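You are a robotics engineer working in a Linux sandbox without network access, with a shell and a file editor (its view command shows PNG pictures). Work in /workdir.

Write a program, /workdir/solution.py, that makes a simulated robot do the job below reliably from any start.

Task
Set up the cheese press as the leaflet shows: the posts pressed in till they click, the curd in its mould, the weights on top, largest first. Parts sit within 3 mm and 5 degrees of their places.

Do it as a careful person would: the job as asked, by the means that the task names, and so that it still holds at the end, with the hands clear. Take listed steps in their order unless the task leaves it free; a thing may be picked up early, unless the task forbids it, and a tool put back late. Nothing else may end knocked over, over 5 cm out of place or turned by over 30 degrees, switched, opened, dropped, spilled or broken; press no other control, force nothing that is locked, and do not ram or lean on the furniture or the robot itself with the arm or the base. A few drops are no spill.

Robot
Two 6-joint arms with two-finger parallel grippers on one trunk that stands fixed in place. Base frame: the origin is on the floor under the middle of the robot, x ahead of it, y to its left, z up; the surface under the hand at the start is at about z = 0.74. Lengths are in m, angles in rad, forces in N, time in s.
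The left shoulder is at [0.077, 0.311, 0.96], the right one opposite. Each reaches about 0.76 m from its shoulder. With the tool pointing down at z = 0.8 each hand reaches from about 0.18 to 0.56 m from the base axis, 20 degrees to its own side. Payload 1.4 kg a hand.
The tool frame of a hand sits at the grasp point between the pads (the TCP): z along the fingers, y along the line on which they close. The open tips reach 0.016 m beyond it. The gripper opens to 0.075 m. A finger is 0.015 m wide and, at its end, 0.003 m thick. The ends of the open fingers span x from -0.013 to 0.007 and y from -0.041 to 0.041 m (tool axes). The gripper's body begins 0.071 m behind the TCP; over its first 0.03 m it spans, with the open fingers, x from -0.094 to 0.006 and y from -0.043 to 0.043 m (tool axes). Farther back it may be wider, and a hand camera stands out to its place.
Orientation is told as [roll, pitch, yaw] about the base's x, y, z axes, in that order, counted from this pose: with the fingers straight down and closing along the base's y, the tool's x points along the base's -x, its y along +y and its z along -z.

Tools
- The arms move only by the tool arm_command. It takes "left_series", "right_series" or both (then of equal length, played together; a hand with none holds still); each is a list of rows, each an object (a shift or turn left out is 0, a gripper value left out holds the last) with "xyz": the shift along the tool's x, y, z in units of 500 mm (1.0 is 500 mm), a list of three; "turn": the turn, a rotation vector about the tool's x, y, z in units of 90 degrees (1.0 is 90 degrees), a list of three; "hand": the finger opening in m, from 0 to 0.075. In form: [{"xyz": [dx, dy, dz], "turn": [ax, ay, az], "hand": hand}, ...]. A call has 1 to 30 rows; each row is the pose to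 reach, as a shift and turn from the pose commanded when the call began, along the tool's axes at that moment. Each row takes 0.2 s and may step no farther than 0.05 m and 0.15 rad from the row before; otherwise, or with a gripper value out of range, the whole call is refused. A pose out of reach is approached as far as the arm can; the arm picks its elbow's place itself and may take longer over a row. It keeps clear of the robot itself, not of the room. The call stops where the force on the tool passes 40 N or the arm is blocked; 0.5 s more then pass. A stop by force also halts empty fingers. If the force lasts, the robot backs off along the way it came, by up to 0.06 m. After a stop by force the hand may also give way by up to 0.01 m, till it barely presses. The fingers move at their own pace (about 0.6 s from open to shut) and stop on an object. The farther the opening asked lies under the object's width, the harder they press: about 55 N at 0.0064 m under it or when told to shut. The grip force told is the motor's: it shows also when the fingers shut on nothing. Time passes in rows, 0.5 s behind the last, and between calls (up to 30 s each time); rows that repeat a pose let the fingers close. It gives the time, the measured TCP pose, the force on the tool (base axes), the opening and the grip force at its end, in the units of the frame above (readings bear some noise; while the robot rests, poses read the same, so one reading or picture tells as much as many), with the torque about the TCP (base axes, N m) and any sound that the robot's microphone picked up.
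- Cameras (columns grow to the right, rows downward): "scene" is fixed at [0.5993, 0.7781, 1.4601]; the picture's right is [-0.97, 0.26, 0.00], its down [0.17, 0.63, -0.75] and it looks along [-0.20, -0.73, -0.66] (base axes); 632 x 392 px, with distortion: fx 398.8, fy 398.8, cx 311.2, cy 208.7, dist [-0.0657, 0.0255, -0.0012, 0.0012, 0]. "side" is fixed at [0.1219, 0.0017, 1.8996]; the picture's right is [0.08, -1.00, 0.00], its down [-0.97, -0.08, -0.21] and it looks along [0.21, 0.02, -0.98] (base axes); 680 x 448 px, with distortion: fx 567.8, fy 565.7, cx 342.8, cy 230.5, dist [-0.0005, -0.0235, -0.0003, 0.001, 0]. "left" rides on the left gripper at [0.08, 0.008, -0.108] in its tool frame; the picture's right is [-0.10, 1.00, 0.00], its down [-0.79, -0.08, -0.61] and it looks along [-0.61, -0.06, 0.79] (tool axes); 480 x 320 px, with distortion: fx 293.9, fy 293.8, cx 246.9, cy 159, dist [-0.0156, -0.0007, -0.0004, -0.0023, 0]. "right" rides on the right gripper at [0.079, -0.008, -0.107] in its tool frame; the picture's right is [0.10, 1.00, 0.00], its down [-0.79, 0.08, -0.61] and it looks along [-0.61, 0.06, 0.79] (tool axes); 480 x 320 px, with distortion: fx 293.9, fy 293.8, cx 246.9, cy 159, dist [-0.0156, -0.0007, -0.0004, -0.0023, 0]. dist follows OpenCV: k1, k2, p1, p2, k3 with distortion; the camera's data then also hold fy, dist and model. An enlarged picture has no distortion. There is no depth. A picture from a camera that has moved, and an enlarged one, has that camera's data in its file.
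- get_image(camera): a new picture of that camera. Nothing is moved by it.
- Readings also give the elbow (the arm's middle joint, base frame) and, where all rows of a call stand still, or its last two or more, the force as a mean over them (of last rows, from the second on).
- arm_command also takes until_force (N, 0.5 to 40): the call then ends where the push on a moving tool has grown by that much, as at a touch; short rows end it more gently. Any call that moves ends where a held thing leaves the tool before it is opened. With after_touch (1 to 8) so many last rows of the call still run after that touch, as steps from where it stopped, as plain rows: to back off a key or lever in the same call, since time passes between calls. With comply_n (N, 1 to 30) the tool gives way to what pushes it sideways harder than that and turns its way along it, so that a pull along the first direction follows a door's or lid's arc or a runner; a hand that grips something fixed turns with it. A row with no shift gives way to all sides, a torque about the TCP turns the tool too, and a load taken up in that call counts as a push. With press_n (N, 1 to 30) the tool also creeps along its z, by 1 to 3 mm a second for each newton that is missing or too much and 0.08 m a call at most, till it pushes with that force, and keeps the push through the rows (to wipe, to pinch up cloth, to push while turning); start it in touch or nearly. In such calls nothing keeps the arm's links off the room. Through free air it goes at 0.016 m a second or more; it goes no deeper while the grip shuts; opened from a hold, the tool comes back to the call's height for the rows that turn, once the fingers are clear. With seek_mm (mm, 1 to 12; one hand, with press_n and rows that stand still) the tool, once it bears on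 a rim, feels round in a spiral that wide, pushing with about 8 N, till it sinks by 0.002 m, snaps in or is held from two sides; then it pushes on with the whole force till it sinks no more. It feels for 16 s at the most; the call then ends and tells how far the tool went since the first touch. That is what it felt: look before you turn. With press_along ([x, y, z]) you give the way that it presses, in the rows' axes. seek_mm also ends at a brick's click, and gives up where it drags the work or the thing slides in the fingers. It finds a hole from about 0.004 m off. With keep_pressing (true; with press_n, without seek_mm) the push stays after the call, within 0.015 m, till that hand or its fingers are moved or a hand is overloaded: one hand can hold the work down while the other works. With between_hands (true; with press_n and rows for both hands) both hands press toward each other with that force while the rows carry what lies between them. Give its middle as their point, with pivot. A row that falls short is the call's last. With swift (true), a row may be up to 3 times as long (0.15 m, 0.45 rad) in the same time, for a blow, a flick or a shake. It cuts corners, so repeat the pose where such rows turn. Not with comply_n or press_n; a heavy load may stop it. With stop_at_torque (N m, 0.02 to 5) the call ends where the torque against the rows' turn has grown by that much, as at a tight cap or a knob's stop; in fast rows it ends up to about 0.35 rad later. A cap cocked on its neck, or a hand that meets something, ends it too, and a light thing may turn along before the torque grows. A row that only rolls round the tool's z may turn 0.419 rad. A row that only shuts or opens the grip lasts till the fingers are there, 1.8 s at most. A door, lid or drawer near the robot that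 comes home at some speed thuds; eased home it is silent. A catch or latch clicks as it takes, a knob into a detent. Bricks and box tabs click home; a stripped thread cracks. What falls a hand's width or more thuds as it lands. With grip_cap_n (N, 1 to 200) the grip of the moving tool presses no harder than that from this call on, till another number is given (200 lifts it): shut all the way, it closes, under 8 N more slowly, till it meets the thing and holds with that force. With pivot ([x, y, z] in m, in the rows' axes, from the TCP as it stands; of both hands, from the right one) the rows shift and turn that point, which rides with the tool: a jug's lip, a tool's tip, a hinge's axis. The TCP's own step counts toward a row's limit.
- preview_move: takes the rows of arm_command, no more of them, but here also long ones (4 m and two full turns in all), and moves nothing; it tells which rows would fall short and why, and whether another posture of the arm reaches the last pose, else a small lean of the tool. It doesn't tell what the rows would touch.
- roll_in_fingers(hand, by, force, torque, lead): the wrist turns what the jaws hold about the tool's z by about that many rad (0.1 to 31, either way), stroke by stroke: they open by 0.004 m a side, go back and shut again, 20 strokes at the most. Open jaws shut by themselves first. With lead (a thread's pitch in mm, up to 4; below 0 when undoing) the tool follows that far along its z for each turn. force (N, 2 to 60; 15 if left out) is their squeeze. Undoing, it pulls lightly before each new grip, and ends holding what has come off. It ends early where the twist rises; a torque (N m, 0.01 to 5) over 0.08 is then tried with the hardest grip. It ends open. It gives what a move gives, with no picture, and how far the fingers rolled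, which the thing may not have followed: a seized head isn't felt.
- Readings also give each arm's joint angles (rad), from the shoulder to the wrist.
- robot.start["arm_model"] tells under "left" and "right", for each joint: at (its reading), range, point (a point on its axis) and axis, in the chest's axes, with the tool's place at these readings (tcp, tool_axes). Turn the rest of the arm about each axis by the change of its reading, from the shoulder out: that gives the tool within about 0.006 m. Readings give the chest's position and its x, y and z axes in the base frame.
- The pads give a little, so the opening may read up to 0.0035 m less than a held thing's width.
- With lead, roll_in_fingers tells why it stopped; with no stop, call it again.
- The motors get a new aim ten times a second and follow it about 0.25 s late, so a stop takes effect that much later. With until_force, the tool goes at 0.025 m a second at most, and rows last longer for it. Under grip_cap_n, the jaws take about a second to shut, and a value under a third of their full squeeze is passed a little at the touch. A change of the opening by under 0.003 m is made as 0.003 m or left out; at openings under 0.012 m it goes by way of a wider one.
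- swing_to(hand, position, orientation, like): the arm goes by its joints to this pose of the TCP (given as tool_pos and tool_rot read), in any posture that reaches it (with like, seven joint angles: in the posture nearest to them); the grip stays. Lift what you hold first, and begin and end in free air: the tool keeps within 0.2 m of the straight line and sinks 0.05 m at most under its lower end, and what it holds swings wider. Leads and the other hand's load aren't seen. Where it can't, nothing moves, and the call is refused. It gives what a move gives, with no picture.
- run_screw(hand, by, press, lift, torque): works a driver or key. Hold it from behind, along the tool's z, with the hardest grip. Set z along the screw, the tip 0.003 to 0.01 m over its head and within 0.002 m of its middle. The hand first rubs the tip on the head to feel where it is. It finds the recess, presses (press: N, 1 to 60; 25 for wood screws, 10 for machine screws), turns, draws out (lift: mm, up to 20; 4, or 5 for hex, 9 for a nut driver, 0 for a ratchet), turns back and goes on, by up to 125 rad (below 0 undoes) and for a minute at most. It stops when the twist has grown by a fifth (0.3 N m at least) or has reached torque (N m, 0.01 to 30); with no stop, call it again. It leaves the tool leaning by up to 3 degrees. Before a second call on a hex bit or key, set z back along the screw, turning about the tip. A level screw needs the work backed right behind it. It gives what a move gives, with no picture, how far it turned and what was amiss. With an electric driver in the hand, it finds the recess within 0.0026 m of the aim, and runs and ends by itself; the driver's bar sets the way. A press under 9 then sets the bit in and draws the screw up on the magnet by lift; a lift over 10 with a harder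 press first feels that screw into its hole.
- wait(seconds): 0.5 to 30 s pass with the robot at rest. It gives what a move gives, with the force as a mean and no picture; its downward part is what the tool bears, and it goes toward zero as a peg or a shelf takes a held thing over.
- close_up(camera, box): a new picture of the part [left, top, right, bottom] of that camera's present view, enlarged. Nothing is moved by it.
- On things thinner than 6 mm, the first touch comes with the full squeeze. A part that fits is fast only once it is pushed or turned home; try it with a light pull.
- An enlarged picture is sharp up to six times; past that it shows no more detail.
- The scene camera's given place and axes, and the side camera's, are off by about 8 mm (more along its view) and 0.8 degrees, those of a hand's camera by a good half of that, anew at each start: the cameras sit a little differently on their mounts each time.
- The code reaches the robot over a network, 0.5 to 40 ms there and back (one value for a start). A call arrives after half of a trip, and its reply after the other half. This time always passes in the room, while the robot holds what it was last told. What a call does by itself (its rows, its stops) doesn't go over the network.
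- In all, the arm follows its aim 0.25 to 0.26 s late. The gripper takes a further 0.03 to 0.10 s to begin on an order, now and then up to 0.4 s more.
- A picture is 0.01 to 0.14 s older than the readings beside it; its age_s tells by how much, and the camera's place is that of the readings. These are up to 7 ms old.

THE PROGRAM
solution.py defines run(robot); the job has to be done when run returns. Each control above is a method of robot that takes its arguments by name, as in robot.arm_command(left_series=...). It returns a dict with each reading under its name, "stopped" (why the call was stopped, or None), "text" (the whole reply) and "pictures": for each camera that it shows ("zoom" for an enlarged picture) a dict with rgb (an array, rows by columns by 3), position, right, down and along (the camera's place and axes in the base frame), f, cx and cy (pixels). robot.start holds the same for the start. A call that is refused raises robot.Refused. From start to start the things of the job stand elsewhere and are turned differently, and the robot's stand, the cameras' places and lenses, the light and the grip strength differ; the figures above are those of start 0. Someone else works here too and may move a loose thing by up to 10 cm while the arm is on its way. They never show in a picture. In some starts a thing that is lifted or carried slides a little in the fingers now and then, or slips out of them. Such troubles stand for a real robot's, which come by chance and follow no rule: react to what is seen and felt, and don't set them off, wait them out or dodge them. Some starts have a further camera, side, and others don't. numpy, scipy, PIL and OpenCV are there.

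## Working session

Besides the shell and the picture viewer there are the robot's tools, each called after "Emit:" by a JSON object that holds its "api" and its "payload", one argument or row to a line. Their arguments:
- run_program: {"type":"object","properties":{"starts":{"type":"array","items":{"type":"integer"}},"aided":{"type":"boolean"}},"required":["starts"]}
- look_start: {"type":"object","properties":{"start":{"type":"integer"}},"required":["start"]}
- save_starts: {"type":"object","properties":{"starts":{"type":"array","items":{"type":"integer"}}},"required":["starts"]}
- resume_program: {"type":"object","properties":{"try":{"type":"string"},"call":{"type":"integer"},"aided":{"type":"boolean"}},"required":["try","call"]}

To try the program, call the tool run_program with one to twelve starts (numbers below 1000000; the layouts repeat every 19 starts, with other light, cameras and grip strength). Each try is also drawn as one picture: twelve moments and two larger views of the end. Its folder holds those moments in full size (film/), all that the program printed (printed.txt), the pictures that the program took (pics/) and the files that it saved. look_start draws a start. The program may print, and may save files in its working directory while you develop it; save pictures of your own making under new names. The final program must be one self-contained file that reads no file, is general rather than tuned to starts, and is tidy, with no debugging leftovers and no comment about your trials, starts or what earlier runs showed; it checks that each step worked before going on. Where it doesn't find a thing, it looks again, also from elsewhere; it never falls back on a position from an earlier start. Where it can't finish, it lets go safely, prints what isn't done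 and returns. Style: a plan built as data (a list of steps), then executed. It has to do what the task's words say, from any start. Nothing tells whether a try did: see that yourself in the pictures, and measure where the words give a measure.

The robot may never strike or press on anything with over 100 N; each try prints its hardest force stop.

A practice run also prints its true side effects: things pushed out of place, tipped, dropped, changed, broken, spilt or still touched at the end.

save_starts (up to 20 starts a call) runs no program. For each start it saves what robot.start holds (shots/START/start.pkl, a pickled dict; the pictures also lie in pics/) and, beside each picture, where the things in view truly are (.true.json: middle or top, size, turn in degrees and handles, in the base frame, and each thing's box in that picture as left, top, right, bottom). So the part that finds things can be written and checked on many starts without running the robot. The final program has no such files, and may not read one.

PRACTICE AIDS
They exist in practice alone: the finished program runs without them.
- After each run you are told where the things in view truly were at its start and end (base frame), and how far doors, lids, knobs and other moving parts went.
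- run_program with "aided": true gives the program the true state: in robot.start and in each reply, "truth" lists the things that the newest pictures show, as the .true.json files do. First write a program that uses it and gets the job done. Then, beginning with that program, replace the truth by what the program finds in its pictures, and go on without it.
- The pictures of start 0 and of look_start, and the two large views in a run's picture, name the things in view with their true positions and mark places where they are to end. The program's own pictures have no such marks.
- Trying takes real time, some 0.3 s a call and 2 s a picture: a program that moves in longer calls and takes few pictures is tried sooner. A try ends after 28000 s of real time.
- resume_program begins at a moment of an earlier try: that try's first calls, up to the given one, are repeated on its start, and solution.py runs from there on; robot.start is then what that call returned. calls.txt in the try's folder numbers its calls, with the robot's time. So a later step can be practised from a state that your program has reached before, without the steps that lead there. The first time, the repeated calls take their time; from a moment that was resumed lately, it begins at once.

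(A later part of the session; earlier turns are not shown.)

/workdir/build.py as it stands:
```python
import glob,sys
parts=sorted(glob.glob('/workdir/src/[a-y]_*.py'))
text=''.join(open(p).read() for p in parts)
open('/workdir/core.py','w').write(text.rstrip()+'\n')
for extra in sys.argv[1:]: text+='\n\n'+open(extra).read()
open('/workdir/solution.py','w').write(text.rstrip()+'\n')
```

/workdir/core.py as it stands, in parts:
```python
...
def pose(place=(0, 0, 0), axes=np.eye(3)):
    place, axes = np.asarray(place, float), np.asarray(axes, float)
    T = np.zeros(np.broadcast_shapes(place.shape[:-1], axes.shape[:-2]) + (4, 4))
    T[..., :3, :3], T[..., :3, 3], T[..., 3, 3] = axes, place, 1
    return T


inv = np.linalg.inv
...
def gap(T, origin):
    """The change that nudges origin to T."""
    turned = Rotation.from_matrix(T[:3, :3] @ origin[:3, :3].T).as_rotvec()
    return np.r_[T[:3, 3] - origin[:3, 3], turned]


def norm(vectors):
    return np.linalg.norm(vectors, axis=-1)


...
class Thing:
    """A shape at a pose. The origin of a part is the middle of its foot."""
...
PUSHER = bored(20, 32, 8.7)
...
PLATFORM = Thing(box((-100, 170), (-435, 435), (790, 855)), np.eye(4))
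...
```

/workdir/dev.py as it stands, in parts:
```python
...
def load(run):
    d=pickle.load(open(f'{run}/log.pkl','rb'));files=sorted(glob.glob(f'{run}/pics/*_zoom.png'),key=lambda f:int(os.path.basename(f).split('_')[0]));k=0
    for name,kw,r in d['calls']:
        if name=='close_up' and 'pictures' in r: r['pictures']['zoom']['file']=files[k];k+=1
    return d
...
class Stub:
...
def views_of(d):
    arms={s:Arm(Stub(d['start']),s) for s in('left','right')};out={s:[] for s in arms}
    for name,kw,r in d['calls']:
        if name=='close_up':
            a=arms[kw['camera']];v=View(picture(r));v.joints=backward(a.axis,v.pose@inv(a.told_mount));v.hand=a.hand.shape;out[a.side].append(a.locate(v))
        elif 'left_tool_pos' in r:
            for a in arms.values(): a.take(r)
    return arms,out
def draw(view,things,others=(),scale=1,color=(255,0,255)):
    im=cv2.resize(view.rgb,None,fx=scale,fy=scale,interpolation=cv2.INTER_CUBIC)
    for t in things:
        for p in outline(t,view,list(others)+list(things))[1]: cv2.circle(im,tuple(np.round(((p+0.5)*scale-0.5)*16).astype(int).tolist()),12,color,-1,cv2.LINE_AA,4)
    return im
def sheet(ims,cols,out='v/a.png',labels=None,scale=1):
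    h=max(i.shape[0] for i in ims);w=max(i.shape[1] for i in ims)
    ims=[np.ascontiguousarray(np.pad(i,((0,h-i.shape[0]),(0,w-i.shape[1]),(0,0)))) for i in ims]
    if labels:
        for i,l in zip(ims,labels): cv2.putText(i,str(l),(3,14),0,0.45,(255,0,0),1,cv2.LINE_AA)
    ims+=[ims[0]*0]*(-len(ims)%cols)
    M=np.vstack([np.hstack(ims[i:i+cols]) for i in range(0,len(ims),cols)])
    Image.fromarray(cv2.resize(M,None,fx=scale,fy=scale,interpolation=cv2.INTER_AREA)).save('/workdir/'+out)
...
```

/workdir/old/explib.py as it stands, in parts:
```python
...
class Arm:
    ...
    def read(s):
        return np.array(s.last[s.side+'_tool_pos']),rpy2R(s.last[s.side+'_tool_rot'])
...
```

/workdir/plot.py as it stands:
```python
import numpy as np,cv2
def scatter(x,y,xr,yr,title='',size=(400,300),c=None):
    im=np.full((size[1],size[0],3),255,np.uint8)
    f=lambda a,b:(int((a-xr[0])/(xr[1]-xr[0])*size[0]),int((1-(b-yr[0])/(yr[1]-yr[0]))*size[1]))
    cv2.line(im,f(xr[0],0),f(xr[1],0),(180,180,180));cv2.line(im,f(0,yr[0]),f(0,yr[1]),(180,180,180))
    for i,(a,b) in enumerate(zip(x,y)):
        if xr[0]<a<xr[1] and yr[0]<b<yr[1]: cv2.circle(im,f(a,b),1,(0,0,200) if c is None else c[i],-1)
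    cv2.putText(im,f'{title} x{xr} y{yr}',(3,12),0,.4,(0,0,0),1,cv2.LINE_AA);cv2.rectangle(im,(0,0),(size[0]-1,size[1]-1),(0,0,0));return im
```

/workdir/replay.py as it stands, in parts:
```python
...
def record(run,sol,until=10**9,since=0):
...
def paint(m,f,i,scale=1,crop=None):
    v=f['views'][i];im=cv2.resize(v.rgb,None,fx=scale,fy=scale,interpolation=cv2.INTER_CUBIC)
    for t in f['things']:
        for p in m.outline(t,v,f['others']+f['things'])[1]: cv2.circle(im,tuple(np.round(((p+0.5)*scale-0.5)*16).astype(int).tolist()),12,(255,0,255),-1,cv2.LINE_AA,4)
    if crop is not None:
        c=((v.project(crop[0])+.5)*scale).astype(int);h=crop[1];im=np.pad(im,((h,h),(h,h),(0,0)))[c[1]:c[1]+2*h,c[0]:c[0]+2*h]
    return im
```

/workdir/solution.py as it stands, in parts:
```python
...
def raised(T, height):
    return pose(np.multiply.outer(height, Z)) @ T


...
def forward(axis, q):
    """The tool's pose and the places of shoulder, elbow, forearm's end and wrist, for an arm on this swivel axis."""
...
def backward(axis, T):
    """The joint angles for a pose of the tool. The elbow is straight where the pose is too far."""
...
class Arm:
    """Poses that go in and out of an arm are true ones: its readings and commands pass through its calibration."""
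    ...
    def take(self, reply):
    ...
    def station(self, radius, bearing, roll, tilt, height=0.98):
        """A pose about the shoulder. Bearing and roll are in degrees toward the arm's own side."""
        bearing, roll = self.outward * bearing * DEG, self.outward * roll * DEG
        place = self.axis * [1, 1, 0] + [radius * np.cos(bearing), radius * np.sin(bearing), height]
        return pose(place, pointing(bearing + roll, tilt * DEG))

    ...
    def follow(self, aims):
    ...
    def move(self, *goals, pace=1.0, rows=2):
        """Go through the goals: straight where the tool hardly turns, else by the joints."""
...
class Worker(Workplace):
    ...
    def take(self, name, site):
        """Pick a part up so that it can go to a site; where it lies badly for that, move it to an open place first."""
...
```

```bash
cd /workdir && cat > exp5.py <<'E'
def run(robot):
    import pickle
    arm=Arm(robot,'left');rng=np.random.default_rng(0);out=[]
    arm.move(arm.station(0.3,0,0,15,1.0))
    def q(): return backward(arm.axis,arm.reading)
    def rows(qs): arm.follow(forward(arm.axis,np.array(qs)))[0] if 0 else arm.follow(forward(arm.axis,np.array(qs))[0])
    for radius in (0.3,0.42):
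        T=arm.station(radius,-10,0,15,0.96);arm.move(T);q0=backward(arm.axis,T)
        # time course after a short step
        for n in (3,10):
            for dz in (-0.008,0.008):
                arm.move(raised(arm.aim,dz),rows=n);tr=[q()]
                for _ in range(3): arm.take(robot.wait(seconds=0.5));tr.append(q())
                out.append(('time',radius,n,dz,backward(arm.axis,arm.aim),np.array(tr)))
        # staircase of all joints
        tr=[]
        for d in np.r_[np.arange(0,30,3),np.arange(30,-30,-3),np.arange(-30,1,3)]*1e-3:
            rows([q0+d]*3);tr.append(np.r_[d,q()-q0])
        out.append(('stairs',radius,np.array(tr)))
        # repeatability with and without a dying shake
        for shake in (0,1,2):
            tr=[]
            for k in range(8):
                rows([q0+rng.normal(size=6)*0.015]*2)
                if shake==0: rows([q0]*8)
                else:
                    amp=np.array([.006,.015,.025,.025,.015,.012])*shake
                    rows([q0+amp*s for s in (1,1,-.8,-.8,.6,.6,-.4,-.4,.2,.2,0,0,0)])
                tr.append(q()-q0)
            out.append(('repeat',radius,shake,np.array(tr)))
    pickle.dump(out,open('out.pkl','wb'))
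E
cp solution.py keep_017.py; python build.py exp5.py
```

```text
(no output)
```

Emit:
{"api": "run_program", "payload": {
  "starts": [0],
  "aided": true
}}

```text
start 0: the program crashed; ended at 125 s after 93 calls; force stops 0; side effects: none; picture: runs/018_start0/film.png
truly, at the start (base frame, m): cheese press base middle [0.355, -0.038, 0.757], turned 177.0 degrees; whey dish middle [0.329, 0.154, 0.76], turned 76.0 degrees; cheese mould middle [0.43, 0.147, 0.777], turned -90.0 degrees; round of curd middle [0.495, 0.408, 0.758], turned 69.0 degrees; follower middle [0.325, 0.328, 0.762], turned -54.0 degrees; pusher block middle [0.42, 0.32, 0.765], turned -103.0 degrees; pressing plate middle [0.515, -0.384, 0.799], turned 116.0 degrees; large press weight middle [0.33, -0.307, 0.762], turned -90.0 degrees; middle press weight middle [0.278, -0.441, 0.761], turned 25.0 degrees; small press weight middle [0.33, -0.218, 0.762], turned -90.0 degrees; press post middle [0.51, 0.32, 0.818], turned -90.0 degrees; press post middle [0.51, 0.26, 0.818], turned -90.0 degrees; press post middle [0.51, 0.2, 0.818], turned -90.0 degrees; press post middle [0.51, 0.14, 0.818], turned -90.0 degrees; right cheese board middle [0.405, -0.31, 0.744], turned -90.0 degrees; left cheese board middle [0.405, 0.23, 0.755], turned -90.0 degrees
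truly, at the end (base frame, m): cheese press base middle [0.355, -0.038, 0.757], turned 177.0 degrees; whey dish middle [0.329, 0.154, 0.76], turned 76.0 degrees; cheese mould middle [0.43, 0.147, 0.777], turned -90.0 degrees; round of curd middle [0.495, 0.408, 0.758], turned 69.0 degrees; follower middle [0.325, 0.328, 0.762], turned -54.0 degrees; pusher block middle [0.42, 0.32, 0.765], turned -103.0 degrees; pressing plate middle [0.515, -0.384, 0.799], turned 116.0 degrees; large press weight middle [0.33, -0.307, 0.762], turned -90.0 degrees; middle press weight middle [0.278, -0.441, 0.761], turned 25.0 degrees; small press weight middle [0.33, -0.218, 0.762], turned -90.0 degrees; press post middle [0.51, 0.32, 0.818], turned -90.0 degrees; press post middle [0.51, 0.26, 0.818], turned -90.0 degrees; press post middle [0.51, 0.2, 0.818], turned -90.0 degrees; press post middle [0.51, 0.14, 0.818], turned -90.0 degrees; left cheese board middle [0.405, 0.23, 0.755], turned -90.0 degrees; right cheese board middle [0.405, -0.31, 0.744], turned -90.0 degrees
Traceback (most recent call last):
  File "solution.py", line 1891, in run
    rows([q0+amp*s for s in (1,1,-.8,-.8,.6,.6,-.4,-.4,.2,.2,0,0,0)])
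    ~~~~^^^^^^^^^^^^^^^^^^^^^^^^^^^^^^^^^^^^^^^^^^^^^^^^^^^^^^^^^^^^^
  File "solution.py", line 1869, in rows
    def rows(qs): arm.follow(forward(arm.axis,np.array(qs)))[0] if 0 else arm.follow(forward(arm.axis,np.array(qs))[0])
                                                                          ~~~~~~~~~~^^^^^^^^^^^^^^^^^^^^^^^^^^^^^^^^^^^
  File "solution.py", line 738, in follow
    if not self.play([{'xyz': (step[:3, 3] / 0.5).tolist(), 'turn': (turned / (np.pi / 2)).tolist()}
           ~~~~~~~~~^^^^^^^^^^^^^^^^^^^^^^^^^^^^^^^^^^^^^^^^^^^^^^^^^^^^^^^^^^^^^^^^^^^^^^^^^^^^^^^^
  File "solution.py", line 717, in play
    self.take(self.robot.arm_command(**{f'{self.side}_series': rows}, **options))
              ~~~~~~~~~~~~~~~~~~~~~~^^^^^^^^^^^^^^^^^^^^^^^^^^^^^^^^^^^^^^^^^^^^
Refused: row 1 steps farther than a row can; nothing moved
```

```bash
cd /workdir && sed -i 's/for shake in (0,1,2)/for shake in (0,0.5,1)/; s/np.array(\[.006,.015,.025,.025,.015,.012\])/np.array([.006,.015,-.03,.025,.015,.012])/' exp5.py && python build.py exp5.py
```

```text
(no output)
```

Emit:
{"api": "run_program", "payload": {
  "starts": [0],
  "aided": true
}}

```text
start 0: the program ran to its end; ended at 311 s after 213 calls; force stops 0; side effects: none; picture: runs/019_start0/film.png
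truly, at the start (base frame, m): cheese press base middle [0.355, -0.038, 0.757], turned 177.0 degrees; whey dish middle [0.329, 0.154, 0.76], turned 76.0 degrees; cheese mould middle [0.43, 0.147, 0.777], turned -90.0 degrees; round of curd middle [0.495, 0.408, 0.758], turned 69.0 degrees; follower middle [0.325, 0.328, 0.762], turned -54.0 degrees; pusher block middle [0.42, 0.32, 0.765], turned -103.0 degrees; pressing plate middle [0.515, -0.384, 0.799], turned 116.0 degrees; large press weight middle [0.33, -0.307, 0.762], turned -90.0 degrees; middle press weight middle [0.278, -0.441, 0.761], turned 25.0 degrees; small press weight middle [0.33, -0.218, 0.762], turned -90.0 degrees; press post middle [0.51, 0.32, 0.818], turned -90.0 degrees; press post middle [0.51, 0.26, 0.818], turned -90.0 degrees; press post middle [0.51, 0.2, 0.818], turned -90.0 degrees; press post middle [0.51, 0.14, 0.818], turned -90.0 degrees; right cheese board middle [0.405, -0.31, 0.744], turned -90.0 degrees; left cheese board middle [0.405, 0.23, 0.755], turned -90.0 degrees
truly, at the end (base frame, m): cheese press base middle [0.355, -0.038, 0.757], turned 177.0 degrees; whey dish middle [0.329, 0.154, 0.76], turned 76.0 degrees; cheese mould middle [0.43, 0.147, 0.777], turned -90.0 degrees; round of curd middle [0.495, 0.408, 0.758], turned 69.0 degrees; follower middle [0.325, 0.328, 0.762], turned -54.0 degrees; pusher block middle [0.42, 0.32, 0.765], turned -103.0 degrees; pressing plate middle [0.515, -0.384, 0.799], turned 116.0 degrees; large press weight middle [0.33, -0.307, 0.762], turned -90.0 degrees; middle press weight middle [0.278, -0.441, 0.761], turned 25.0 degrees; small press weight middle [0.33, -0.218, 0.762], turned -90.0 degrees; press post middle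 [0.51, 0.32, 0.818], turned -90.0 degrees; press post middle [0.51, 0.26, 0.818], turned -90.0 degrees; press post middle [0.51, 0.2, 0.818], turned -90.0 degrees; press post middle [0.51, 0.14, 0.818], turned -90.0 degrees; left cheese board middle [0.405, 0.23, 0.755], turned -90.0 degrees; right cheese board middle [0.405, -0.31, 0.744], turned -90.0 degrees
```

```bash
cd /workdir && cat > t12.py <<'E'
from dev import *
from plot import *
np.set_printoptions(precision=1,suppress=True,linewidth=200)
ims=[]
for o in pickle.load(open('runs/019_start0/out.pkl','rb')):
    if o[0]=='time': print(o[:4],*(((o[5]-o[4])*1e3)[:,1:4]))
    elif o[0]=='repeat': print(o[:3],'mean',o[3].mean(0)*1e3,'sd',o[3].std(0)*1e3)
    else:
        t=o[2]*1e3
        for j in range(6):
            im=scatter(t[:,0],t[:,1+j]-t[:,0],(-35,35),(-25,25),f'j{j}',(250,200))
            cv2.polylines(im,[np.c_[(t[:,0]+35)/70*250,(25-(t[:,1+j]-t[:,0]))/50*200].astype(np.int32)],False,(200,0,0));ims.append(im)
sheet(ims,6)
E
python t12.py
```

```text
('time', 0.3, 3, -0.008) [ 0.5 -5.8  7.1] [ 0.5 -5.9  7.1] [ 0.5 -5.9  7.1] [ 0.5 -5.9  7.1]
('time', 0.3, 3, 0.008) [ 3.9  3.8 -0.9] [ 4.3  3.4 -0.9] [ 4.2  3.1 -0.5] [ 4.2  3.1 -0.5]
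('time', 0.3, 10, -0.008) [ 3.2 -9.6 10.2] [ 2.8 -9.2 10.2] [ 2.8 -9.2 10.2] [ 2.8 -8.8  9.8]
('time', 0.3, 10, 0.008) [ 5.4 -0.8  0.2] [ 5.4 -0.8  0.2] [ 5.4 -0.8  0.2] [ 5.4 -0.8  0.2]
('repeat', 0.3, 0) mean [-2.1  1.  -5.   6.9 -0.3  3.3] sd [3.5 2.7 1.6 2.8 2.1 3.9]
('repeat', 0.3, 0.5) mean [-0.6 -2.3 -3.2  5.6  0.4  1.6] sd [1.9 2.6 3.4 2.2 1.6 1.3]
('repeat', 0.3, 1) mean [ 0.1 -1.9 -1.   4.5  0.7  0.7] sd [1.8 2.1 2.9 1.1 2.4 2. ]
('time', 0.42, 3, -0.008) [ -2.4 -14.2  11.4] [ -2.8 -14.   11.6] [ -2.8 -13.5  11.2] [ -2.8 -13.5  11.2]
('time', 0.42, 3, 0.008) [-3.   2.9 -0.1] [-3.   2.9 -0.1] [-3.   2.9 -0.1] [-3.   2.9 -0.1]
('time', 0.42, 10, -0.008) [-1.1 -8.6  9.5] [-1.3 -6.8  7.9] [-1.3 -6.4  7.5] [-1.7 -5.7  7.2]
('time', 0.42, 10, 0.008) [-1.8 -4.1  5.6] [-1.8 -3.2  4.8] [-1.8 -3.6  5.2] [-1.8 -3.6  5.2]
('repeat', 0.42, 0) mean [-1.3  0.2 -5.2  6.4 -0.8  0.9] sd [1.3 4.1 5.5 3.  2.6 3. ]
('repeat', 0.42, 0.5) mean [-1.2 -1.8 -1.7  4.9  0.   2. ] sd [1.1 3.6 2.  1.8 1.4 1.5]
('repeat', 0.42, 1) mean [-0.6  0.1 -2.4  5.1  0.5  0.8] sd [1.4 1.3 4.4 3.3 1.7 1. ]
```

View /workdir/v/a.png

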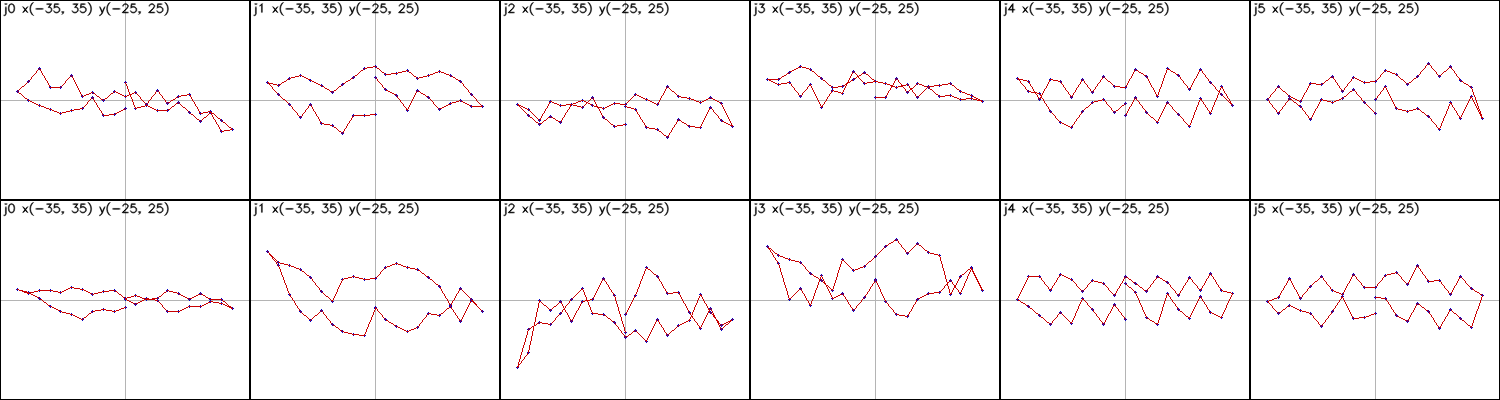

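```bash
cd /workdir && cat > t13.py <<'E'
from dev import *
import glob
np.set_printoptions(precision=2,suppress=True,linewidth=200)
def q6(j): j=np.array(j);return np.array([j[0],j[1],j[3],j[4],j[5]-np.pi/2,j[6]])
for run in sorted(glob.glob('runs/017_*'))[2:5]:
    d=pickle.load(open(run+'/log.pkl','rb'));A={s:Arm(Stub(d['start']),s) for s in('left','right')}
    for s,a in A.items():
        out=[];cam=[];last=None
        for i,(n,kw,r) in enumerate(d['calls'],1):
            if n=='arm_command':
                a.take(r);last=r[s+'_joint angles']
                if s+'_series' in kw: out.append(np.r_[backward(a.axis,a.reading),last,gap(a.reading,forward(a.axis,q6(last))[0])])
            elif n=='close_up' and kw['camera']==s and last:
                p=r['pictures']['zoom'];T=pose(p['position'],Rotation.from_matrix(np.c_[p['right'],p['down'],p['along']]).as_matrix())
                cam.append(gap(inv(forward(a.axis,q6(last))[0])@T,a.told_mount))
        out=np.array(out);cam=np.array(cam)
        if run.endswith('82') and s=='left': print(out[40,:13],out[140,:13])
        e=(out[:,:6]-np.array([q6(j) for j in out[:,6:13]]))*1e3
        print(run,s,'dq mean',e.mean(0),'sd',e.std(0),'pose sd',out[:,13:].std(0)*1e3,'cam sd',cam.std(0)*1e3)
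E
OMP_NUM_THREADS=1 python t13.py
```

```text
[-0.51  1.16  0.74  1.26  0.1   1.39  0.51  1.16  0.    0.74  1.26  1.67  1.39] [-0.56  0.92  1.05  0.72  0.01  0.02  0.56  0.92  0.    1.05  0.72  1.58  0.02]
runs/017_start82 left dq mean [-696.14    0.3    -0.07   -0.26    0.13    0.13] sd [672.23   1.16   2.     1.64   0.93   0.9 ] pose sd [ 10.23 312.23   0.35   0.79   1.22 672.3 ] cam sd [130.03 218.59  78.31 301.55  29.57 589.71]
runs/017_start82 right dq mean [-0.22 -0.2   0.71 -0.68 91.95 -1.4 ] sd [  0.78   1.09   1.92   1.52 392.25 711.3 ] pose sd [ 13.17  42.52   0.31  69.32  20.85 787.06] cam sd [ 42.21  41.38  23.06 615.01   1.25 885.7 ]
runs/017_start83 left dq mean [-707.82    0.8    -0.78    0.02   -0.16   -0.36] sd [810.65   1.01   1.63   1.43   0.92   0.86] pose sd [  9.56 316.36   0.29   0.92   1.19 810.71] cam sd [150.24 241.74  53.11 274.26  12.49 724.02]
runs/017_start83 right dq mean [  0.28   1.03  -1.06   0.05 162.62 121.24] sd [  0.83   1.     1.6    1.31 294.96 808.71] pose sd [ 14.54  29.33   0.27  58.4   40.99 846.18] cam sd [  54.62   44.58   23.65  639.45    1.25 1072.47]
runs/017_start85 left dq mean [-218.45   -0.22   -0.15    0.65    0.2     0.02] sd [1281.69    1.05    0.95    0.97    0.56    0.92] pose sd [  35.6   271.92    0.23    0.7     1.62 1292.48] cam sd [ 133.78  190.47   29.68  449.36    8.2  1251.74]
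runs/017_start85 right dq mean [  -0.04   -0.22    0.15    0.4   -67.44 -163.62] sd [   0.72    0.86    0.93    0.93  404.39 1609.87] pose sd [  42.47   39.42    0.18   26.12   46.71 1620.38] cam sd [  92.28   64.13   21.05  336.16    1.62 1501.62]
```

```bash
cd /workdir && sed -i 's/^def q6(j):.*/def q6(j): j=np.array(j);return np.array([j[0],j[1],j[3],j[4],j[5]-np.pi\/2,j[6]])*([-1,1,1,1,1,1] if s=="left" else [1,1,1,1,-1,-1])/' t13.py && OMP_NUM_THREADS=1 python t13.py | tail -6
```

```text
runs/017_start82 left dq mean [-0.18  0.3  -0.07 -0.26  0.13  0.13] sd [0.71 1.16 2.   1.64 0.93 0.9 ] pose sd [0.27 0.32 0.35 0.84 1.12 1.11] cam sd [0.32 0.33 0.31 0.71 1.02 0.84]
runs/017_start82 right dq mean [-0.22 -0.2   0.71 -0.68 -0.12  0.15] sd [0.78 1.09 1.92 1.52 1.08 0.93] pose sd [0.25 0.28 0.31 0.93 1.03 1.03] cam sd [0.34 0.53 0.31 0.79 0.98 0.97]
runs/017_start83 left dq mean [ 0.35  0.8  -0.78  0.02 -0.16 -0.36] sd [0.68 1.01 1.63 1.43 0.92 0.86] pose sd [0.25 0.27 0.29 0.9  1.12 1.  ] cam sd [0.3  0.43 0.28 0.72 0.95 0.82]
runs/017_start83 right dq mean [ 0.28  1.03 -1.06  0.05 -0.04 -0.23] sd [0.83 1.   1.6  1.31 0.94 0.92] pose sd [0.28 0.27 0.27 0.86 1.05 1.07] cam sd [0.34 0.45 0.34 0.85 0.95 0.8 ]
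runs/017_start85 left dq mean [-0.36 -0.22 -0.15  0.65  0.2   0.02] sd [0.87 1.05 0.95 0.97 0.56 0.92] pose sd [0.2  0.16 0.23 0.82 1.37 1.09] cam sd [0.43 0.38 0.3  0.79 1.19 1.05]
runs/017_start85 right dq mean [-0.04 -0.22  0.15  0.4  -0.03  0.11] sd [0.72 0.86 0.93 0.93 0.68 0.93] pose sd [0.28 0.19 0.18 0.68 1.07 1.03] cam sd [0.68 0.48 0.25 0.91 1.25 0.96]
```

```bash
cd /workdir && head -3 runs/017_start92/notes.txt | cut -c1-700; awk '/Put the pusher/{p=1} p' runs/017_start92/notes.txt | cut -c1-150 | head -30; python - <<'E'
import pickle,glob,numpy as np
for run in sorted(glob.glob('/workdir/runs/017_*')):
    d=pickle.load(open(run+'/log.pkl','rb'));T={}
    for n,kw,r in d['calls']:
        for t in r.get('truth',[]): T[t['name']]=t
    b=np.array(T['cheese press base']['centre'])
    print(run[-2:],' '.join('%s %s/%d'%(k.split()[0 if 'weight' in k else -1][:5],((np.array(t['centre'])-b)[:2]*1e3).round().astype(int),t['tilt']) for k,t in T.items() if np.hypot(*(np.array(t['centre'])-b)[:2])<0.02 and 'base' not in k))
E
```

```text
the base [301 117 758]/0 the rack [449 384 761]/1 post 1 [450 294 819]/1 post 2 [450 354 820]/1 post 3 [450 414 820]/1 post 4 [450 474 820]/1 the plate [ 391 -256  783]/0 the dish [264 316 761]/2 the mould [372 301 777]/2 the curd [370 527 763]/15 the follower [277 499 764]/2 the middle weight [ 196 -268  766]/2 the large weight [ 256 -163  763]/0 the small weight [262 -75 764]/1
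#84 ===== Put the dish
#86 spot q 0.94 c 0.35 [ 2.4  1.5 -0.2] lean 0.2 z 749.8
#229 ===== Put the pusher
#282 spot q 0.46 c 0.34 [-5.5  0.1 -3.1] lean 2.9 z 739.2
#288 searched the pusher
#290 spot q 0.41 c 0.23 [-0.4 -5.1 -0.9] lean 17.7 z 744.4
#296 searched the pusher
#296 trouble it is not seen well enough
#300 spot q 0.42 c 0.35 [5.5 1.2 3.4] lean 18.0 z 744.2
#306 searched the pusher
#307 searched the pusher
77 
79 dish [-1  0]/0 mould [ 6 12]/67 curd [4 9]/68
82 dish [0 0]/0 mould [1 1]/0 curd [1 2]/0 follo [2 0]/0 block [1 0]/0 plate [2 1]/0 large [2 2]/0 middl [1 2]/0 small [1 2]/0
83 dish [ 0 -1]/0 mould [ 1 -1]/0 curd [ 3 -1]/0 follo [1 0]/0 block [1 0]/0 plate [0 1]/0 large [0 1]/0 middl [0 1]/0 small [0 2]/0
85 
86 dish [ 0 -1]/0 mould [ 1 -1]/0 curd [ 3 -1]/0 follo [ 0 -1]/0 block [-1 -1]/0 plate [-1  1]/0 large [-2  1]/0 middl [-1  1]/0 small [-1  1]/0
87 dish [ 0 -1]/0 mould [1 0]/0 curd [2 1]/0 follo [1 0]/0 block [2 0]/0 plate [0 1]/0 large [-1  1]/0 middl [0 0]/0 small [-1  2]/0
90 
91 dish [0 0]/0 mould [0 1]/0 curd [0 1]/0 follo [0 0]/0 block [ 0 -1]/0 plate [1 1]/0 large [0 0]/0 middl [0 2]/0 small [0 1]/0
92 dish [0 0]/0 mould [1 1]/0 curd [2 2]/0 follo [0 0]/0
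93 dish [1 0]/0 mould [2 0]/0 curd [ 3 -1]/0 follo [2 1]/0 block [2 1]/0 plate [0 2]/0 large [0 1]/0 middl [0 2]/0 small [-1  2]/0
94 dish [ 1 -1]/0 mould [2 0]/0 curd [ 2 -1]/0 follo [1 0]/0 block [0 0]/0 plate [0 2]/0 large [-1  2]/0 middl [0 2]/0 small [-1  2]/0
```

View /workdir/runs/017_start92/film/11_409s.png

```text
The path /workdir/runs/017_start92/film/11_409s.png does not exist. Please provide a valid path.
```

```bash
cd /workdir && OMP_NUM_THREADS=1 python - <<'E'
from replay import *
from dev import sheet
run='runs/017_start92'
m,F,r=record(run,run+'/sol.py',301,281)
ims=[];lab=[]
for c in (282,290,300):
    fs=[f for f in F if f['call']==c];f=max(fs,key=lambda f:f['q'][0]);ims.append(paint(m,f,0,1));lab.append(f"{c} {f['q'][0]:.2f}")
import glob
ims.append(np.array(Image.open(sorted(glob.glob(run+'/film/*'))[0]).convert('RGB'))[:420,:640]);lab.append('')
sheet(ims,2,labels=lab)
d=pickle.load(open(run+'/log.pkl','rb'))
print([t for t in d['start']['truth'] if 'pusher' in t['name']],[t for t in d['calls'][281][2]['truth'] if 'pusher' in t['name']])
E
```

```text
the pusher: it is not seen well enough
[{'name': 'pusher block', 'centre': [0.198, 0.417, 0.761], 'size': [0.04, 0.038, 0.032], 'yaw': -97.0, 'tilt': 16, 'foot_top_z': [0.739, 0.782]}] [{'name': 'pusher block', 'centre': [0.198, 0.417, 0.761], 'size': [0.04, 0.038, 0.032], 'yaw': -97.0, 'tilt': 16, 'foot_top_z': [0.739, 0.782]}]
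```

View /workdir/v/a.png

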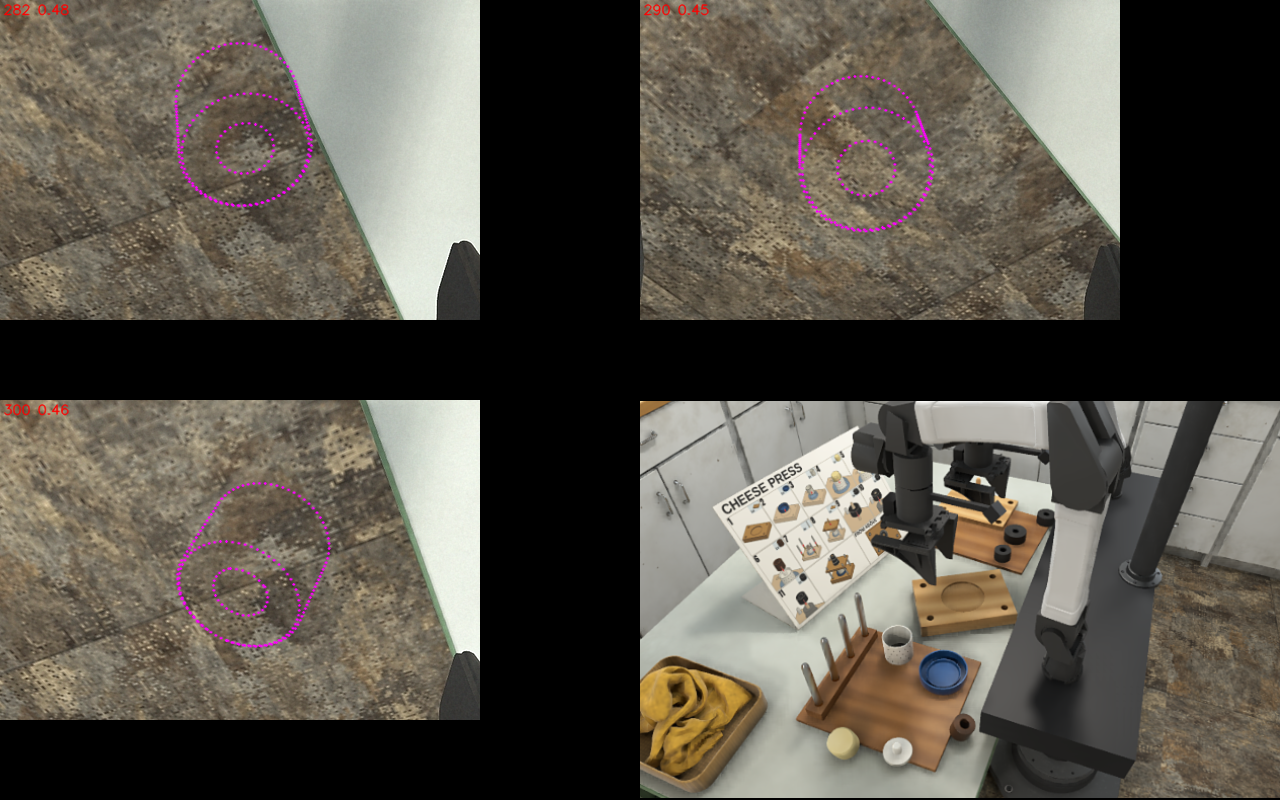

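```bash
cd /workdir && OMP_NUM_THREADS=1 python - <<'E'
from dev import *
d=load('runs/017_start92');d['calls']=d['calls'][:45]
arms,V=views_of(d)
t=Thing(PUSHER,pose([0.198,0.417,0.745]))
ims=[draw(v,[t],[PLATFORM]) for v in V['left'][:12]]
sheet(ims,4,scale=0.7)
E
```

```text
(no output)
```

View /workdir/v/a.png

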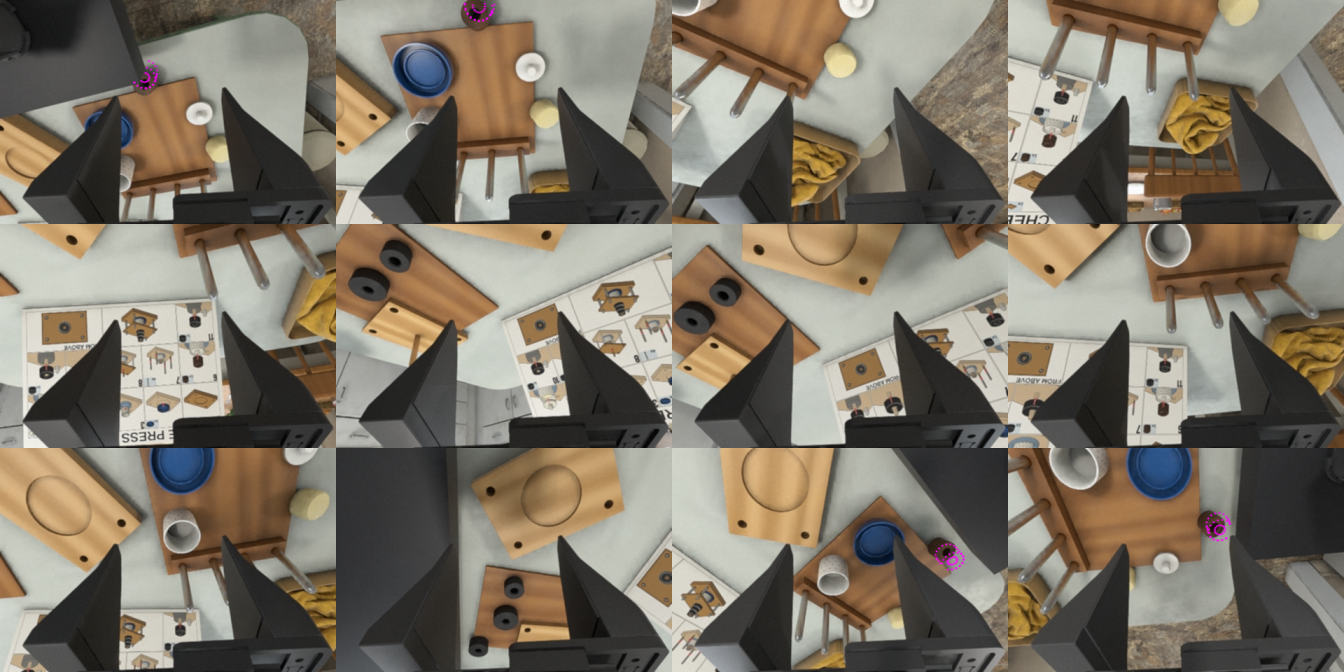

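```bash
cd /workdir && cat > t14.py <<'E'
"""measured offset before release and truth before/after, for the round parts"""
import pickle,glob,re,sys,numpy as np
np.set_printoptions(precision=1,suppress=True,linewidth=200)
KEY={'the dish':'dish','the mould':'mould','the curd':'curd','the follower':'follower','the pusher':'pusher'}
for part in sys.argv[2:]:
  part='the '+part
  for run in sorted(glob.glob('/workdir/runs/%s_*'%sys.argv[1])):
    d=pickle.load(open(run+'/log.pkl','rb'));cur=None;last=None
    def truth(c):
        T={t['name']:t for t in d['calls'][c-1][2].get('truth',[])+d['calls'][c-2][2].get('truth',[])}
        try: t=[v for k,v in T.items() if KEY[part] in k][0];return ((np.array(t['centre'])-T['cheese press base']['centre'])*1e3).round().astype(int),t['tilt']
        except Exception: return None
    for l in open(run+'/notes.txt'):
        if '=====' in l: cur=l.split('Put ')[-1].strip()
        if cur!=part: continue
        if ' grasp ' in l: g=l.split('grasp')[1].strip()
        m=re.match(r'#(\d+) (meas|insp).* off (\[.*\]) lean (.*)',l)
        if m and m[2]=='meas': last=m
        elif m and last: print(part[4:],run[-2:],g[:1],g[-12:],'meas',last[3],last[4],'true',*truth(int(last[1])) or '','| insp',m[3],'true',*truth(int(m[1])) or '')
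E
python t14.py 017 dish mould curd follower; python - <<'E'
import pickle,numpy as np
for s in (0,5):
    p=pickle.load(open(f'/workdir/shots/{s}/start.pkl','rb'))['pictures']['scene'];print(p['position'],p['rgb'].shape)
d=pickle.load(open('/workdir/runs/017_start92/log.pkl','rb'));p=d['start']['pictures']['scene']
import cv2
K=np.array([[p['f'],0,p['cx']],[0,p['f'],p['cy']],[0,0,1]])
for px in ((502,173),(480,172),(524,175)):
    x,y=cv2.undistortPoints(np.array([[px]],float),K,np.array(p.get('dist',[0,0,0,0,0]),float))[0,0]
    r=np.array(p['right'])*x+np.array(p['down'])*y+p['along'];print(np.array(p['position'])+r*(0.855-p['position'][2])/r[2])
E
```

```text
dish 79 l  tilt 5 h 27 meas [-0.3 -0.5  0.4] 0.1 true [ 0  0 23] 0 | insp [-0.2 -0.6  0.4] true [ 0  0 23] 0
dish 82 l  tilt 5 h 27 meas [-0.5 -0.6  0.9] 0.3 true [ 0 -1 24] 1 | insp [-0.6 -1.2  0.5] true [-1 -1 23] 0
dish 83 l  tilt 5 h 27 meas [-0.  -0.9  1. ] 0.1 true [ 0 -1 24] 0 | insp [-0.  -0.8  0.3] true [ 0 -1 23] 0
dish 86 l  tilt 5 h 27 meas [ 0.3 -0.5  0.7] 0.2 true [ 1 -1 23] 0 | insp [ 0.4 -0.5  0.5] true [ 1 -1 23] 0
dish 87 l  tilt 5 h 27 meas [-0.5 -0.2  0.5] 0.5 true [ 0 -1 23] 0 | insp [-0.4 -0.2  0.3] true [ 0 -1 23] 0
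dish 91 l  tilt 5 h 27 meas [ 0.2 -0.6  0.5] 0.1 true [ 0  0 23] 0 | insp [ 0.  -0.8  0.4] true [ 0  0 23] 0
dish 92 l tilt -0 h 27 meas [-0.3 -0.2  1. ] 0.5 true [ 0  0 24] 0 | insp [-0.1 -0.2  0.2] true [ 0  0 23] 0
dish 93 l  tilt 5 h 27 meas [-0.1  0.1  0.8] 0.1 true [ 0  0 23] 0 | insp [-0.  -0.1  0.4] true [ 0  0 23] 0
dish 94 l  tilt 5 h 27 meas [ 0.4 -0.6  0.6] 0.4 true [ 1 -1 23] 0 | insp [ 0.4 -0.8  0.4] true [ 1 -1 23] 0
mould 79 l tilt 20 h 46 meas [0.6 0.3 0.5] 0.4 true [ 0  1 44] 0 | insp [ 0.8 -0.2  0.4] true [ 0  1 44] 0
mould 82 l tilt 25 h 46 meas [-0.1  0.2  0.9] 0.2 true [ 0  0 44] 0 | insp [-0.2  0.1  0.9] true [ 0  0 44] 0
mould 83 l tilt 25 h 46 meas [-0.6 -1.4  0.6] 0.5 true [-1 -2 44] 0 | insp [-1.  -1.1  0.6] true [-1 -2 44] 0
mould 86 l tilt 10 h 46 meas [-0.5 -0.7  0.9] 0.2 true [ 0 -1 44] 0 | insp [-0.5 -0.7  0.8] true [ 0 -1 44] 0
mould 87 l tilt 35 h 46 meas [0.1 0.2 0.3] 0.3 true [ 0  0 44] 0 | insp [ 0.4 -0.2  0.6] true [ 1 -1 44] 0
mould 91 l tilt 30 h 46 meas [-0.9 -0.7  0.7] 0.4 true [-1 -1 44] 1 | insp [-0.7 -0.5  0.8] true [-1  0 44] 0
mould 92 l tilt 20 h 46 meas [-0.2 -0.5  0.7] 0.3 true [ 0  0 44] 0 | insp [-0.3  0.1  0.6] true [ 0  0 44] 0
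mould 93 l tilt 25 h 46 meas [ 0.4 -0.5  0.4] 0.2 true [ 1  0 44] 0 | insp [ 0.4 -0.6  0.4] true [ 1  0 44] 0
mould 94 l tilt 25 h 46 meas [-0.2  0.7  0.8] 0.2 true [ 0  0 44] 0 | insp [0.3 0.1 0.9] true [ 0  0 44] 0
curd 79 l tilt 15 h 38 meas [-0.4 -0.3 34.4] 0.2 true [-1  0 73] 2 | insp [ 0.5 -1.5  1. ] true [ 1  0 38] 0
curd 82 l tilt 25 h 37 meas [ 1.2  1.  33.8] 0.7 true [ 1  0 71] 1 | insp [ 0.6  0.  -2.7] true [-1  3 38] 0
curd 83 l tilt 10 h 38 meas [ 1.   0.2 35.2] 0.8 true [ 1  0 73] 1 | insp [ 4.3 -0.8 -3.1] true [ 3 -1 38] 0
curd 86 l tilt 20 h 37 meas [-0.2 -0.5 34.6] 0.2 true [ 0 -1 72] 2 | insp [4.1 0.7 0.7] true [ 4 -1 38] 0
curd 87 l tilt 15 h 38 meas [-0.5  0.9 33. ] 0.6 true [ 0  1 71] 2 | insp [ 0.7 -0.7 -0.8] true [ 2  2 38] 0
curd 91 l tilt 25 h 37 meas [ 1.8 -0.9 35.1] 0.6 true [ 1 -1 73] 2 | insp [ 1.1  2.3 -0.5] true [ 0  1 38] 0
curd 92 l tilt 10 h 38 meas [ 0.7  0.7 34.8] 0.4 true [ 1  0 73] 2 | insp [1.4 2.1 0.1] true [ 2  2 38] 0
curd 93 l tilt 15 h 38 meas [-0.1 -0.3 34.2] 0.8 true [ 0  0 73] 1 | insp [ 0.1 -2.   1.6] true [ 2 -2 38] 0
curd 94 l tilt 10 h 38 meas [-1.5 -0.2 33.6] 1.4 true [-1  0 72] 2 | insp [ 2.9  0.6 -0.4] true [ 2 -1 38] 0
follower 79 l tilt 15 h 29 meas [ 1.  -0.4  1.5] 0.9 true [ 1  0 71] 1 | insp [ 0.9 -0.5  1.3] true [ 1  0 70] 0
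follower 82 l tilt 25 h 28 meas [1.1 0.9 1.3] 1.4 true [ 2  1 70] 1 | insp [0.8 0.7 1. ] true [ 1  1 70] 0
follower 83 l tilt 10 h 29 meas [ 0.2 -0.5  1.3] 0.4 true [ 0 -1 71] 0 | insp [ 0.4 -0.8  1.2] true [ 0 -1 70] 0
follower 86 l tilt 10 h 29 meas [ 0.  -0.7  1.1] 0.4 true [ 0 -1 70] 0 | insp [ 0.1 -0.8  1.2] true [ 0 -1 70] 0
follower 87 l tilt 10 h 29 meas [ 0.5 -0.2  1.2] 0.3 true [ 1  0 71] 0 | insp [ 0.5 -0.7  1.2] true [ 1  0 70] 0
follower 91 l tilt 10 h 29 meas [0.9 0.2 0.9] 0.5 true [ 1  0 70] 0 | insp [ 0.6 -0.1  1.3] true [ 1  0 70] 0
follower 92 l tilt 10 h 29 meas [-0.6  0.1  1.2] 0.5 true [ 0  0 70] 0 | insp [-0.2 -0.1  1.1] true [ 0  0 70] 0
follower 93 l tilt 10 h 29 meas [ 0.3 -0.2  1. ] 0.3 true [ 0  0 70] 0 | insp [ 0.2 -0.3  1. ] true [ 0  0 70] 0
follower 94 l tilt 10 h 29 meas [1.  0.4 1.2] 0.3 true [ 1  0 70] 0 | insp [0.8 0.1 1.2] true [ 1  0 70] 0
[0.5993 0.7781 1.4601] (392, 632, 3)
[0.2504 0.583  1.6832] (392, 632, 3)
[-0.07374188  0.00286458  0.855     ]
[-0.02867245  0.01581741  0.855     ]
[-0.11898165 -0.00678157  0.855     ]
```

```bash
cd /workdir && cat > t15.py <<'E'
from dev import *
import re,sys
np.set_printoptions(precision=1,suppress=True,linewidth=200)
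for run in sorted(sum((glob.glob('/workdir/runs/%s_*'%k) for k in sys.argv[1:]),[])):
    if not os.path.exists(run+'/notes.txt'): continue
    d=pickle.load(open(run+'/log.pkl','rb'));a=Arm(Stub(d['start']),'left');prev=None;ff=0
    for i,(n,kw,r) in enumerate(d['calls']):
        T={t['name']:t for t in r.get('truth',[])};c=T.get('round of curd');b=T.get('cheese press base')
        if 'left_tool_pos' in r: a.take(r)
        if c and b:
            off=(np.array(c['centre'])-b['centre'])*1e3
            if prev and norm(off[:2])<8 and off[2]<45 and prev[0][2]>55:
                k=off-prev[0];R=a.reading[:3,:3];y=R[:,1]*[1,1,0];y/=norm(y);f=np.cross(y,Z)
                print(run[-11:],'kick fwd %.1f side %.1f'%(k@f,k@y),'tilt %.0f'%np.degrees(np.arcsin(R[:,2]@f)),'roll %.1f'%np.degrees(R[2,1]),'curd yaw',prev[1]['yaw'],c['yaw'],'tilt',prev[1]['tilt'],'dir %.0f'%np.degrees(np.arctan2(k[1],k[0])),'size',c['size'],'F',prev[2],'open',prev[3]);break
            prev=off,c,a.reply['left_finger_force'],a.opening
E
OMP_NUM_THREADS=1 python t15.py 010 011 012 017
```

```text
011_start57 kick fwd 2.0 side 1.1 tilt 14 roll 1.3 curd yaw -2.0 -3.0 tilt 2 dir -27 size [0.05, 0.05, 0.037] F 6.0 open 0.0486
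011_start59 kick fwd 1.4 side -0.2 tilt 8 roll 0.9 curd yaw -6.0 -6.0 tilt 2 dir -45 size [0.05, 0.05, 0.037] F 7.3 open 0.0483
011_start60 kick fwd 0.0 side 0.0 tilt 16 roll -2.0 curd yaw 58.0 58.0 tilt 1 dir 0 size [0.05, 0.05, 0.037] F 6.2 open 0.0484
011_start61 kick fwd -0.5 side 2.2 tilt 12 roll 1.0 curd yaw -179.0 179.0 tilt 2 dir 63 size [0.05, 0.05, 0.037] F 1.8 open 0.049
011_start62 kick fwd 1.4 side -0.3 tilt 21 roll 0.6 curd yaw -55.0 -55.0 tilt 2 dir -45 size [0.05, 0.05, 0.037] F 6.0 open 0.0487
011_start63 kick fwd 0.0 side 0.0 tilt 23 roll 0.8 curd yaw -156.0 -156.0 tilt 1 dir 0 size [0.05, 0.05, 0.037] F 7.4 open 0.0487
017_start79 kick fwd 2.0 side -0.4 tilt 13 roll -0.9 curd yaw 129.0 128.0 tilt 2 dir 0 size [0.05, 0.05, 0.037] F 5.2 open 0.0487
017_start82 kick fwd -3.3 side 1.6 tilt 25 roll 1.8 curd yaw -160.0 -165.0 tilt 1 dir 124 size [0.05, 0.05, 0.037] F 5.5 open 0.0485
017_start83 kick fwd 0.4 side -2.2 tilt 9 roll 0.0 curd yaw 105.0 106.0 tilt 1 dir -27 size [0.05, 0.05, 0.037] F 6.1 open 0.0489
017_start86 kick fwd 3.4 side 2.1 tilt 19 roll 1.4 curd yaw -126.0 -126.0 tilt 2 dir 0 size [0.05, 0.05, 0.037] F 5.6 open 0.0483
017_start87 kick fwd 0.9 side 2.1 tilt 19 roll 0.2 curd yaw 40.0 36.0 tilt 2 dir 27 size [0.05, 0.05, 0.037] F 4.8 open 0.0479
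017_start91 kick fwd -0.2 side 2.2 tilt 25 roll -4.7 curd yaw 165.0 170.0 tilt 2 dir 117 size [0.05, 0.05, 0.037] F 5.7 open 0.0487
017_start92 kick fwd -0.4 side 2.2 tilt 11 roll -0.4 curd yaw 45.0 45.0 tilt 2 dir 63 size [0.05, 0.05, 0.037] F 6.0 open 0.0484
017_start93 kick fwd 2.7 side 0.7 tilt 16 roll -0.7 curd yaw 55.0 54.0 tilt 1 dir -45 size [0.05, 0.05, 0.037] F 6.2 open 0.0484
017_start94 kick fwd 3.0 side 1.0 tilt 13 roll -1.5 curd yaw 15.0 13.0 tilt 2 dir -18 size [0.05, 0.05, 0.037] F 5.4 open 0.0486
```

```bash
cd /workdir && grep -A14 "Put the curd" runs/017_start86/notes.txt | cut -c1-130; OMP_NUM_THREADS=1 python - <<'E'
from replay import *
from dev import sheet
import re
run='runs/017_start86'
L=open(run+'/notes.txt').read().split('Put the curd')[1].split('=====')[0]
cs=[int(x) for x in re.findall(r'#(\d+) meas',L)];cs=[cs[0],cs[-1]]
m,F,r=record(run,run+'/sol.py',cs[-1]+1,cs[0])
ims=[]
for c in cs:
    f=[f for f in F if f['call']==c][-1]
    for i in (0,1): ims.append(paint(m,dict(f,things=f['things'][:1],others=f['others']+f['things'][1:]),i,3,(f['things'][0].middle,230)))
sheet(ims,2)
E
```

```text
#163 ===== Put the curd
#166 spot q 0.75 c 0.85 [-3.1  1.8  5.4] lean 1.9 z 749.7
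#166 grasp left score 0.93 tilt 20 h 37
#169 spot q 0.82 c 0.88 [ 4.7  2.7 -6.8] lean 1.4 z 742.9
#175 spot q 0.75 c 0.82 [0.8 0.3 0.5] lean 1.0 z 743.4
#176 closed 48.3 mm 5.1 N
#183 grip q 0.68 [ 2.5 -1.2 -1.8  1.4  0.6 -0.5] open 48.3
#183 meas 66/93 41/57 87/87 224/230 107/112 119/123 hand [ 0.8  0.5 -0.7] off [ 1.2 -0.5 82.1] lean 1.9
#189 settled [0.4 0.4 0.6]
#191 meas 72/87 47/58 92/92 229/235 89/100 82/92 hand [-0.6 -0.8 -0.3] off [-0.7 -1.1 56.6] lean 0.6
#200 settled [ 0.4 -0.4  0.3]
#202 meas 41/52 19/29 81/81 226/235 67/82 75/88 hand [-0.3  0.1  0.3] off [-0.9  0.4 36. ] lean 0.9
#203 down [-0.1 -0.2 34.2] F [ 0.9 -0.1  0.3]
#205 grip q 0.69 [-0.1  0.2 -0.2  0.4 -0.7 -0.2] open 48.3
#205 meas 37/51 17/29 81/81 229/235 67/83 75/88 hand [-0.1 -0.6  0.1] off [-0.2 -0.5 34.6] lean 0.2
```

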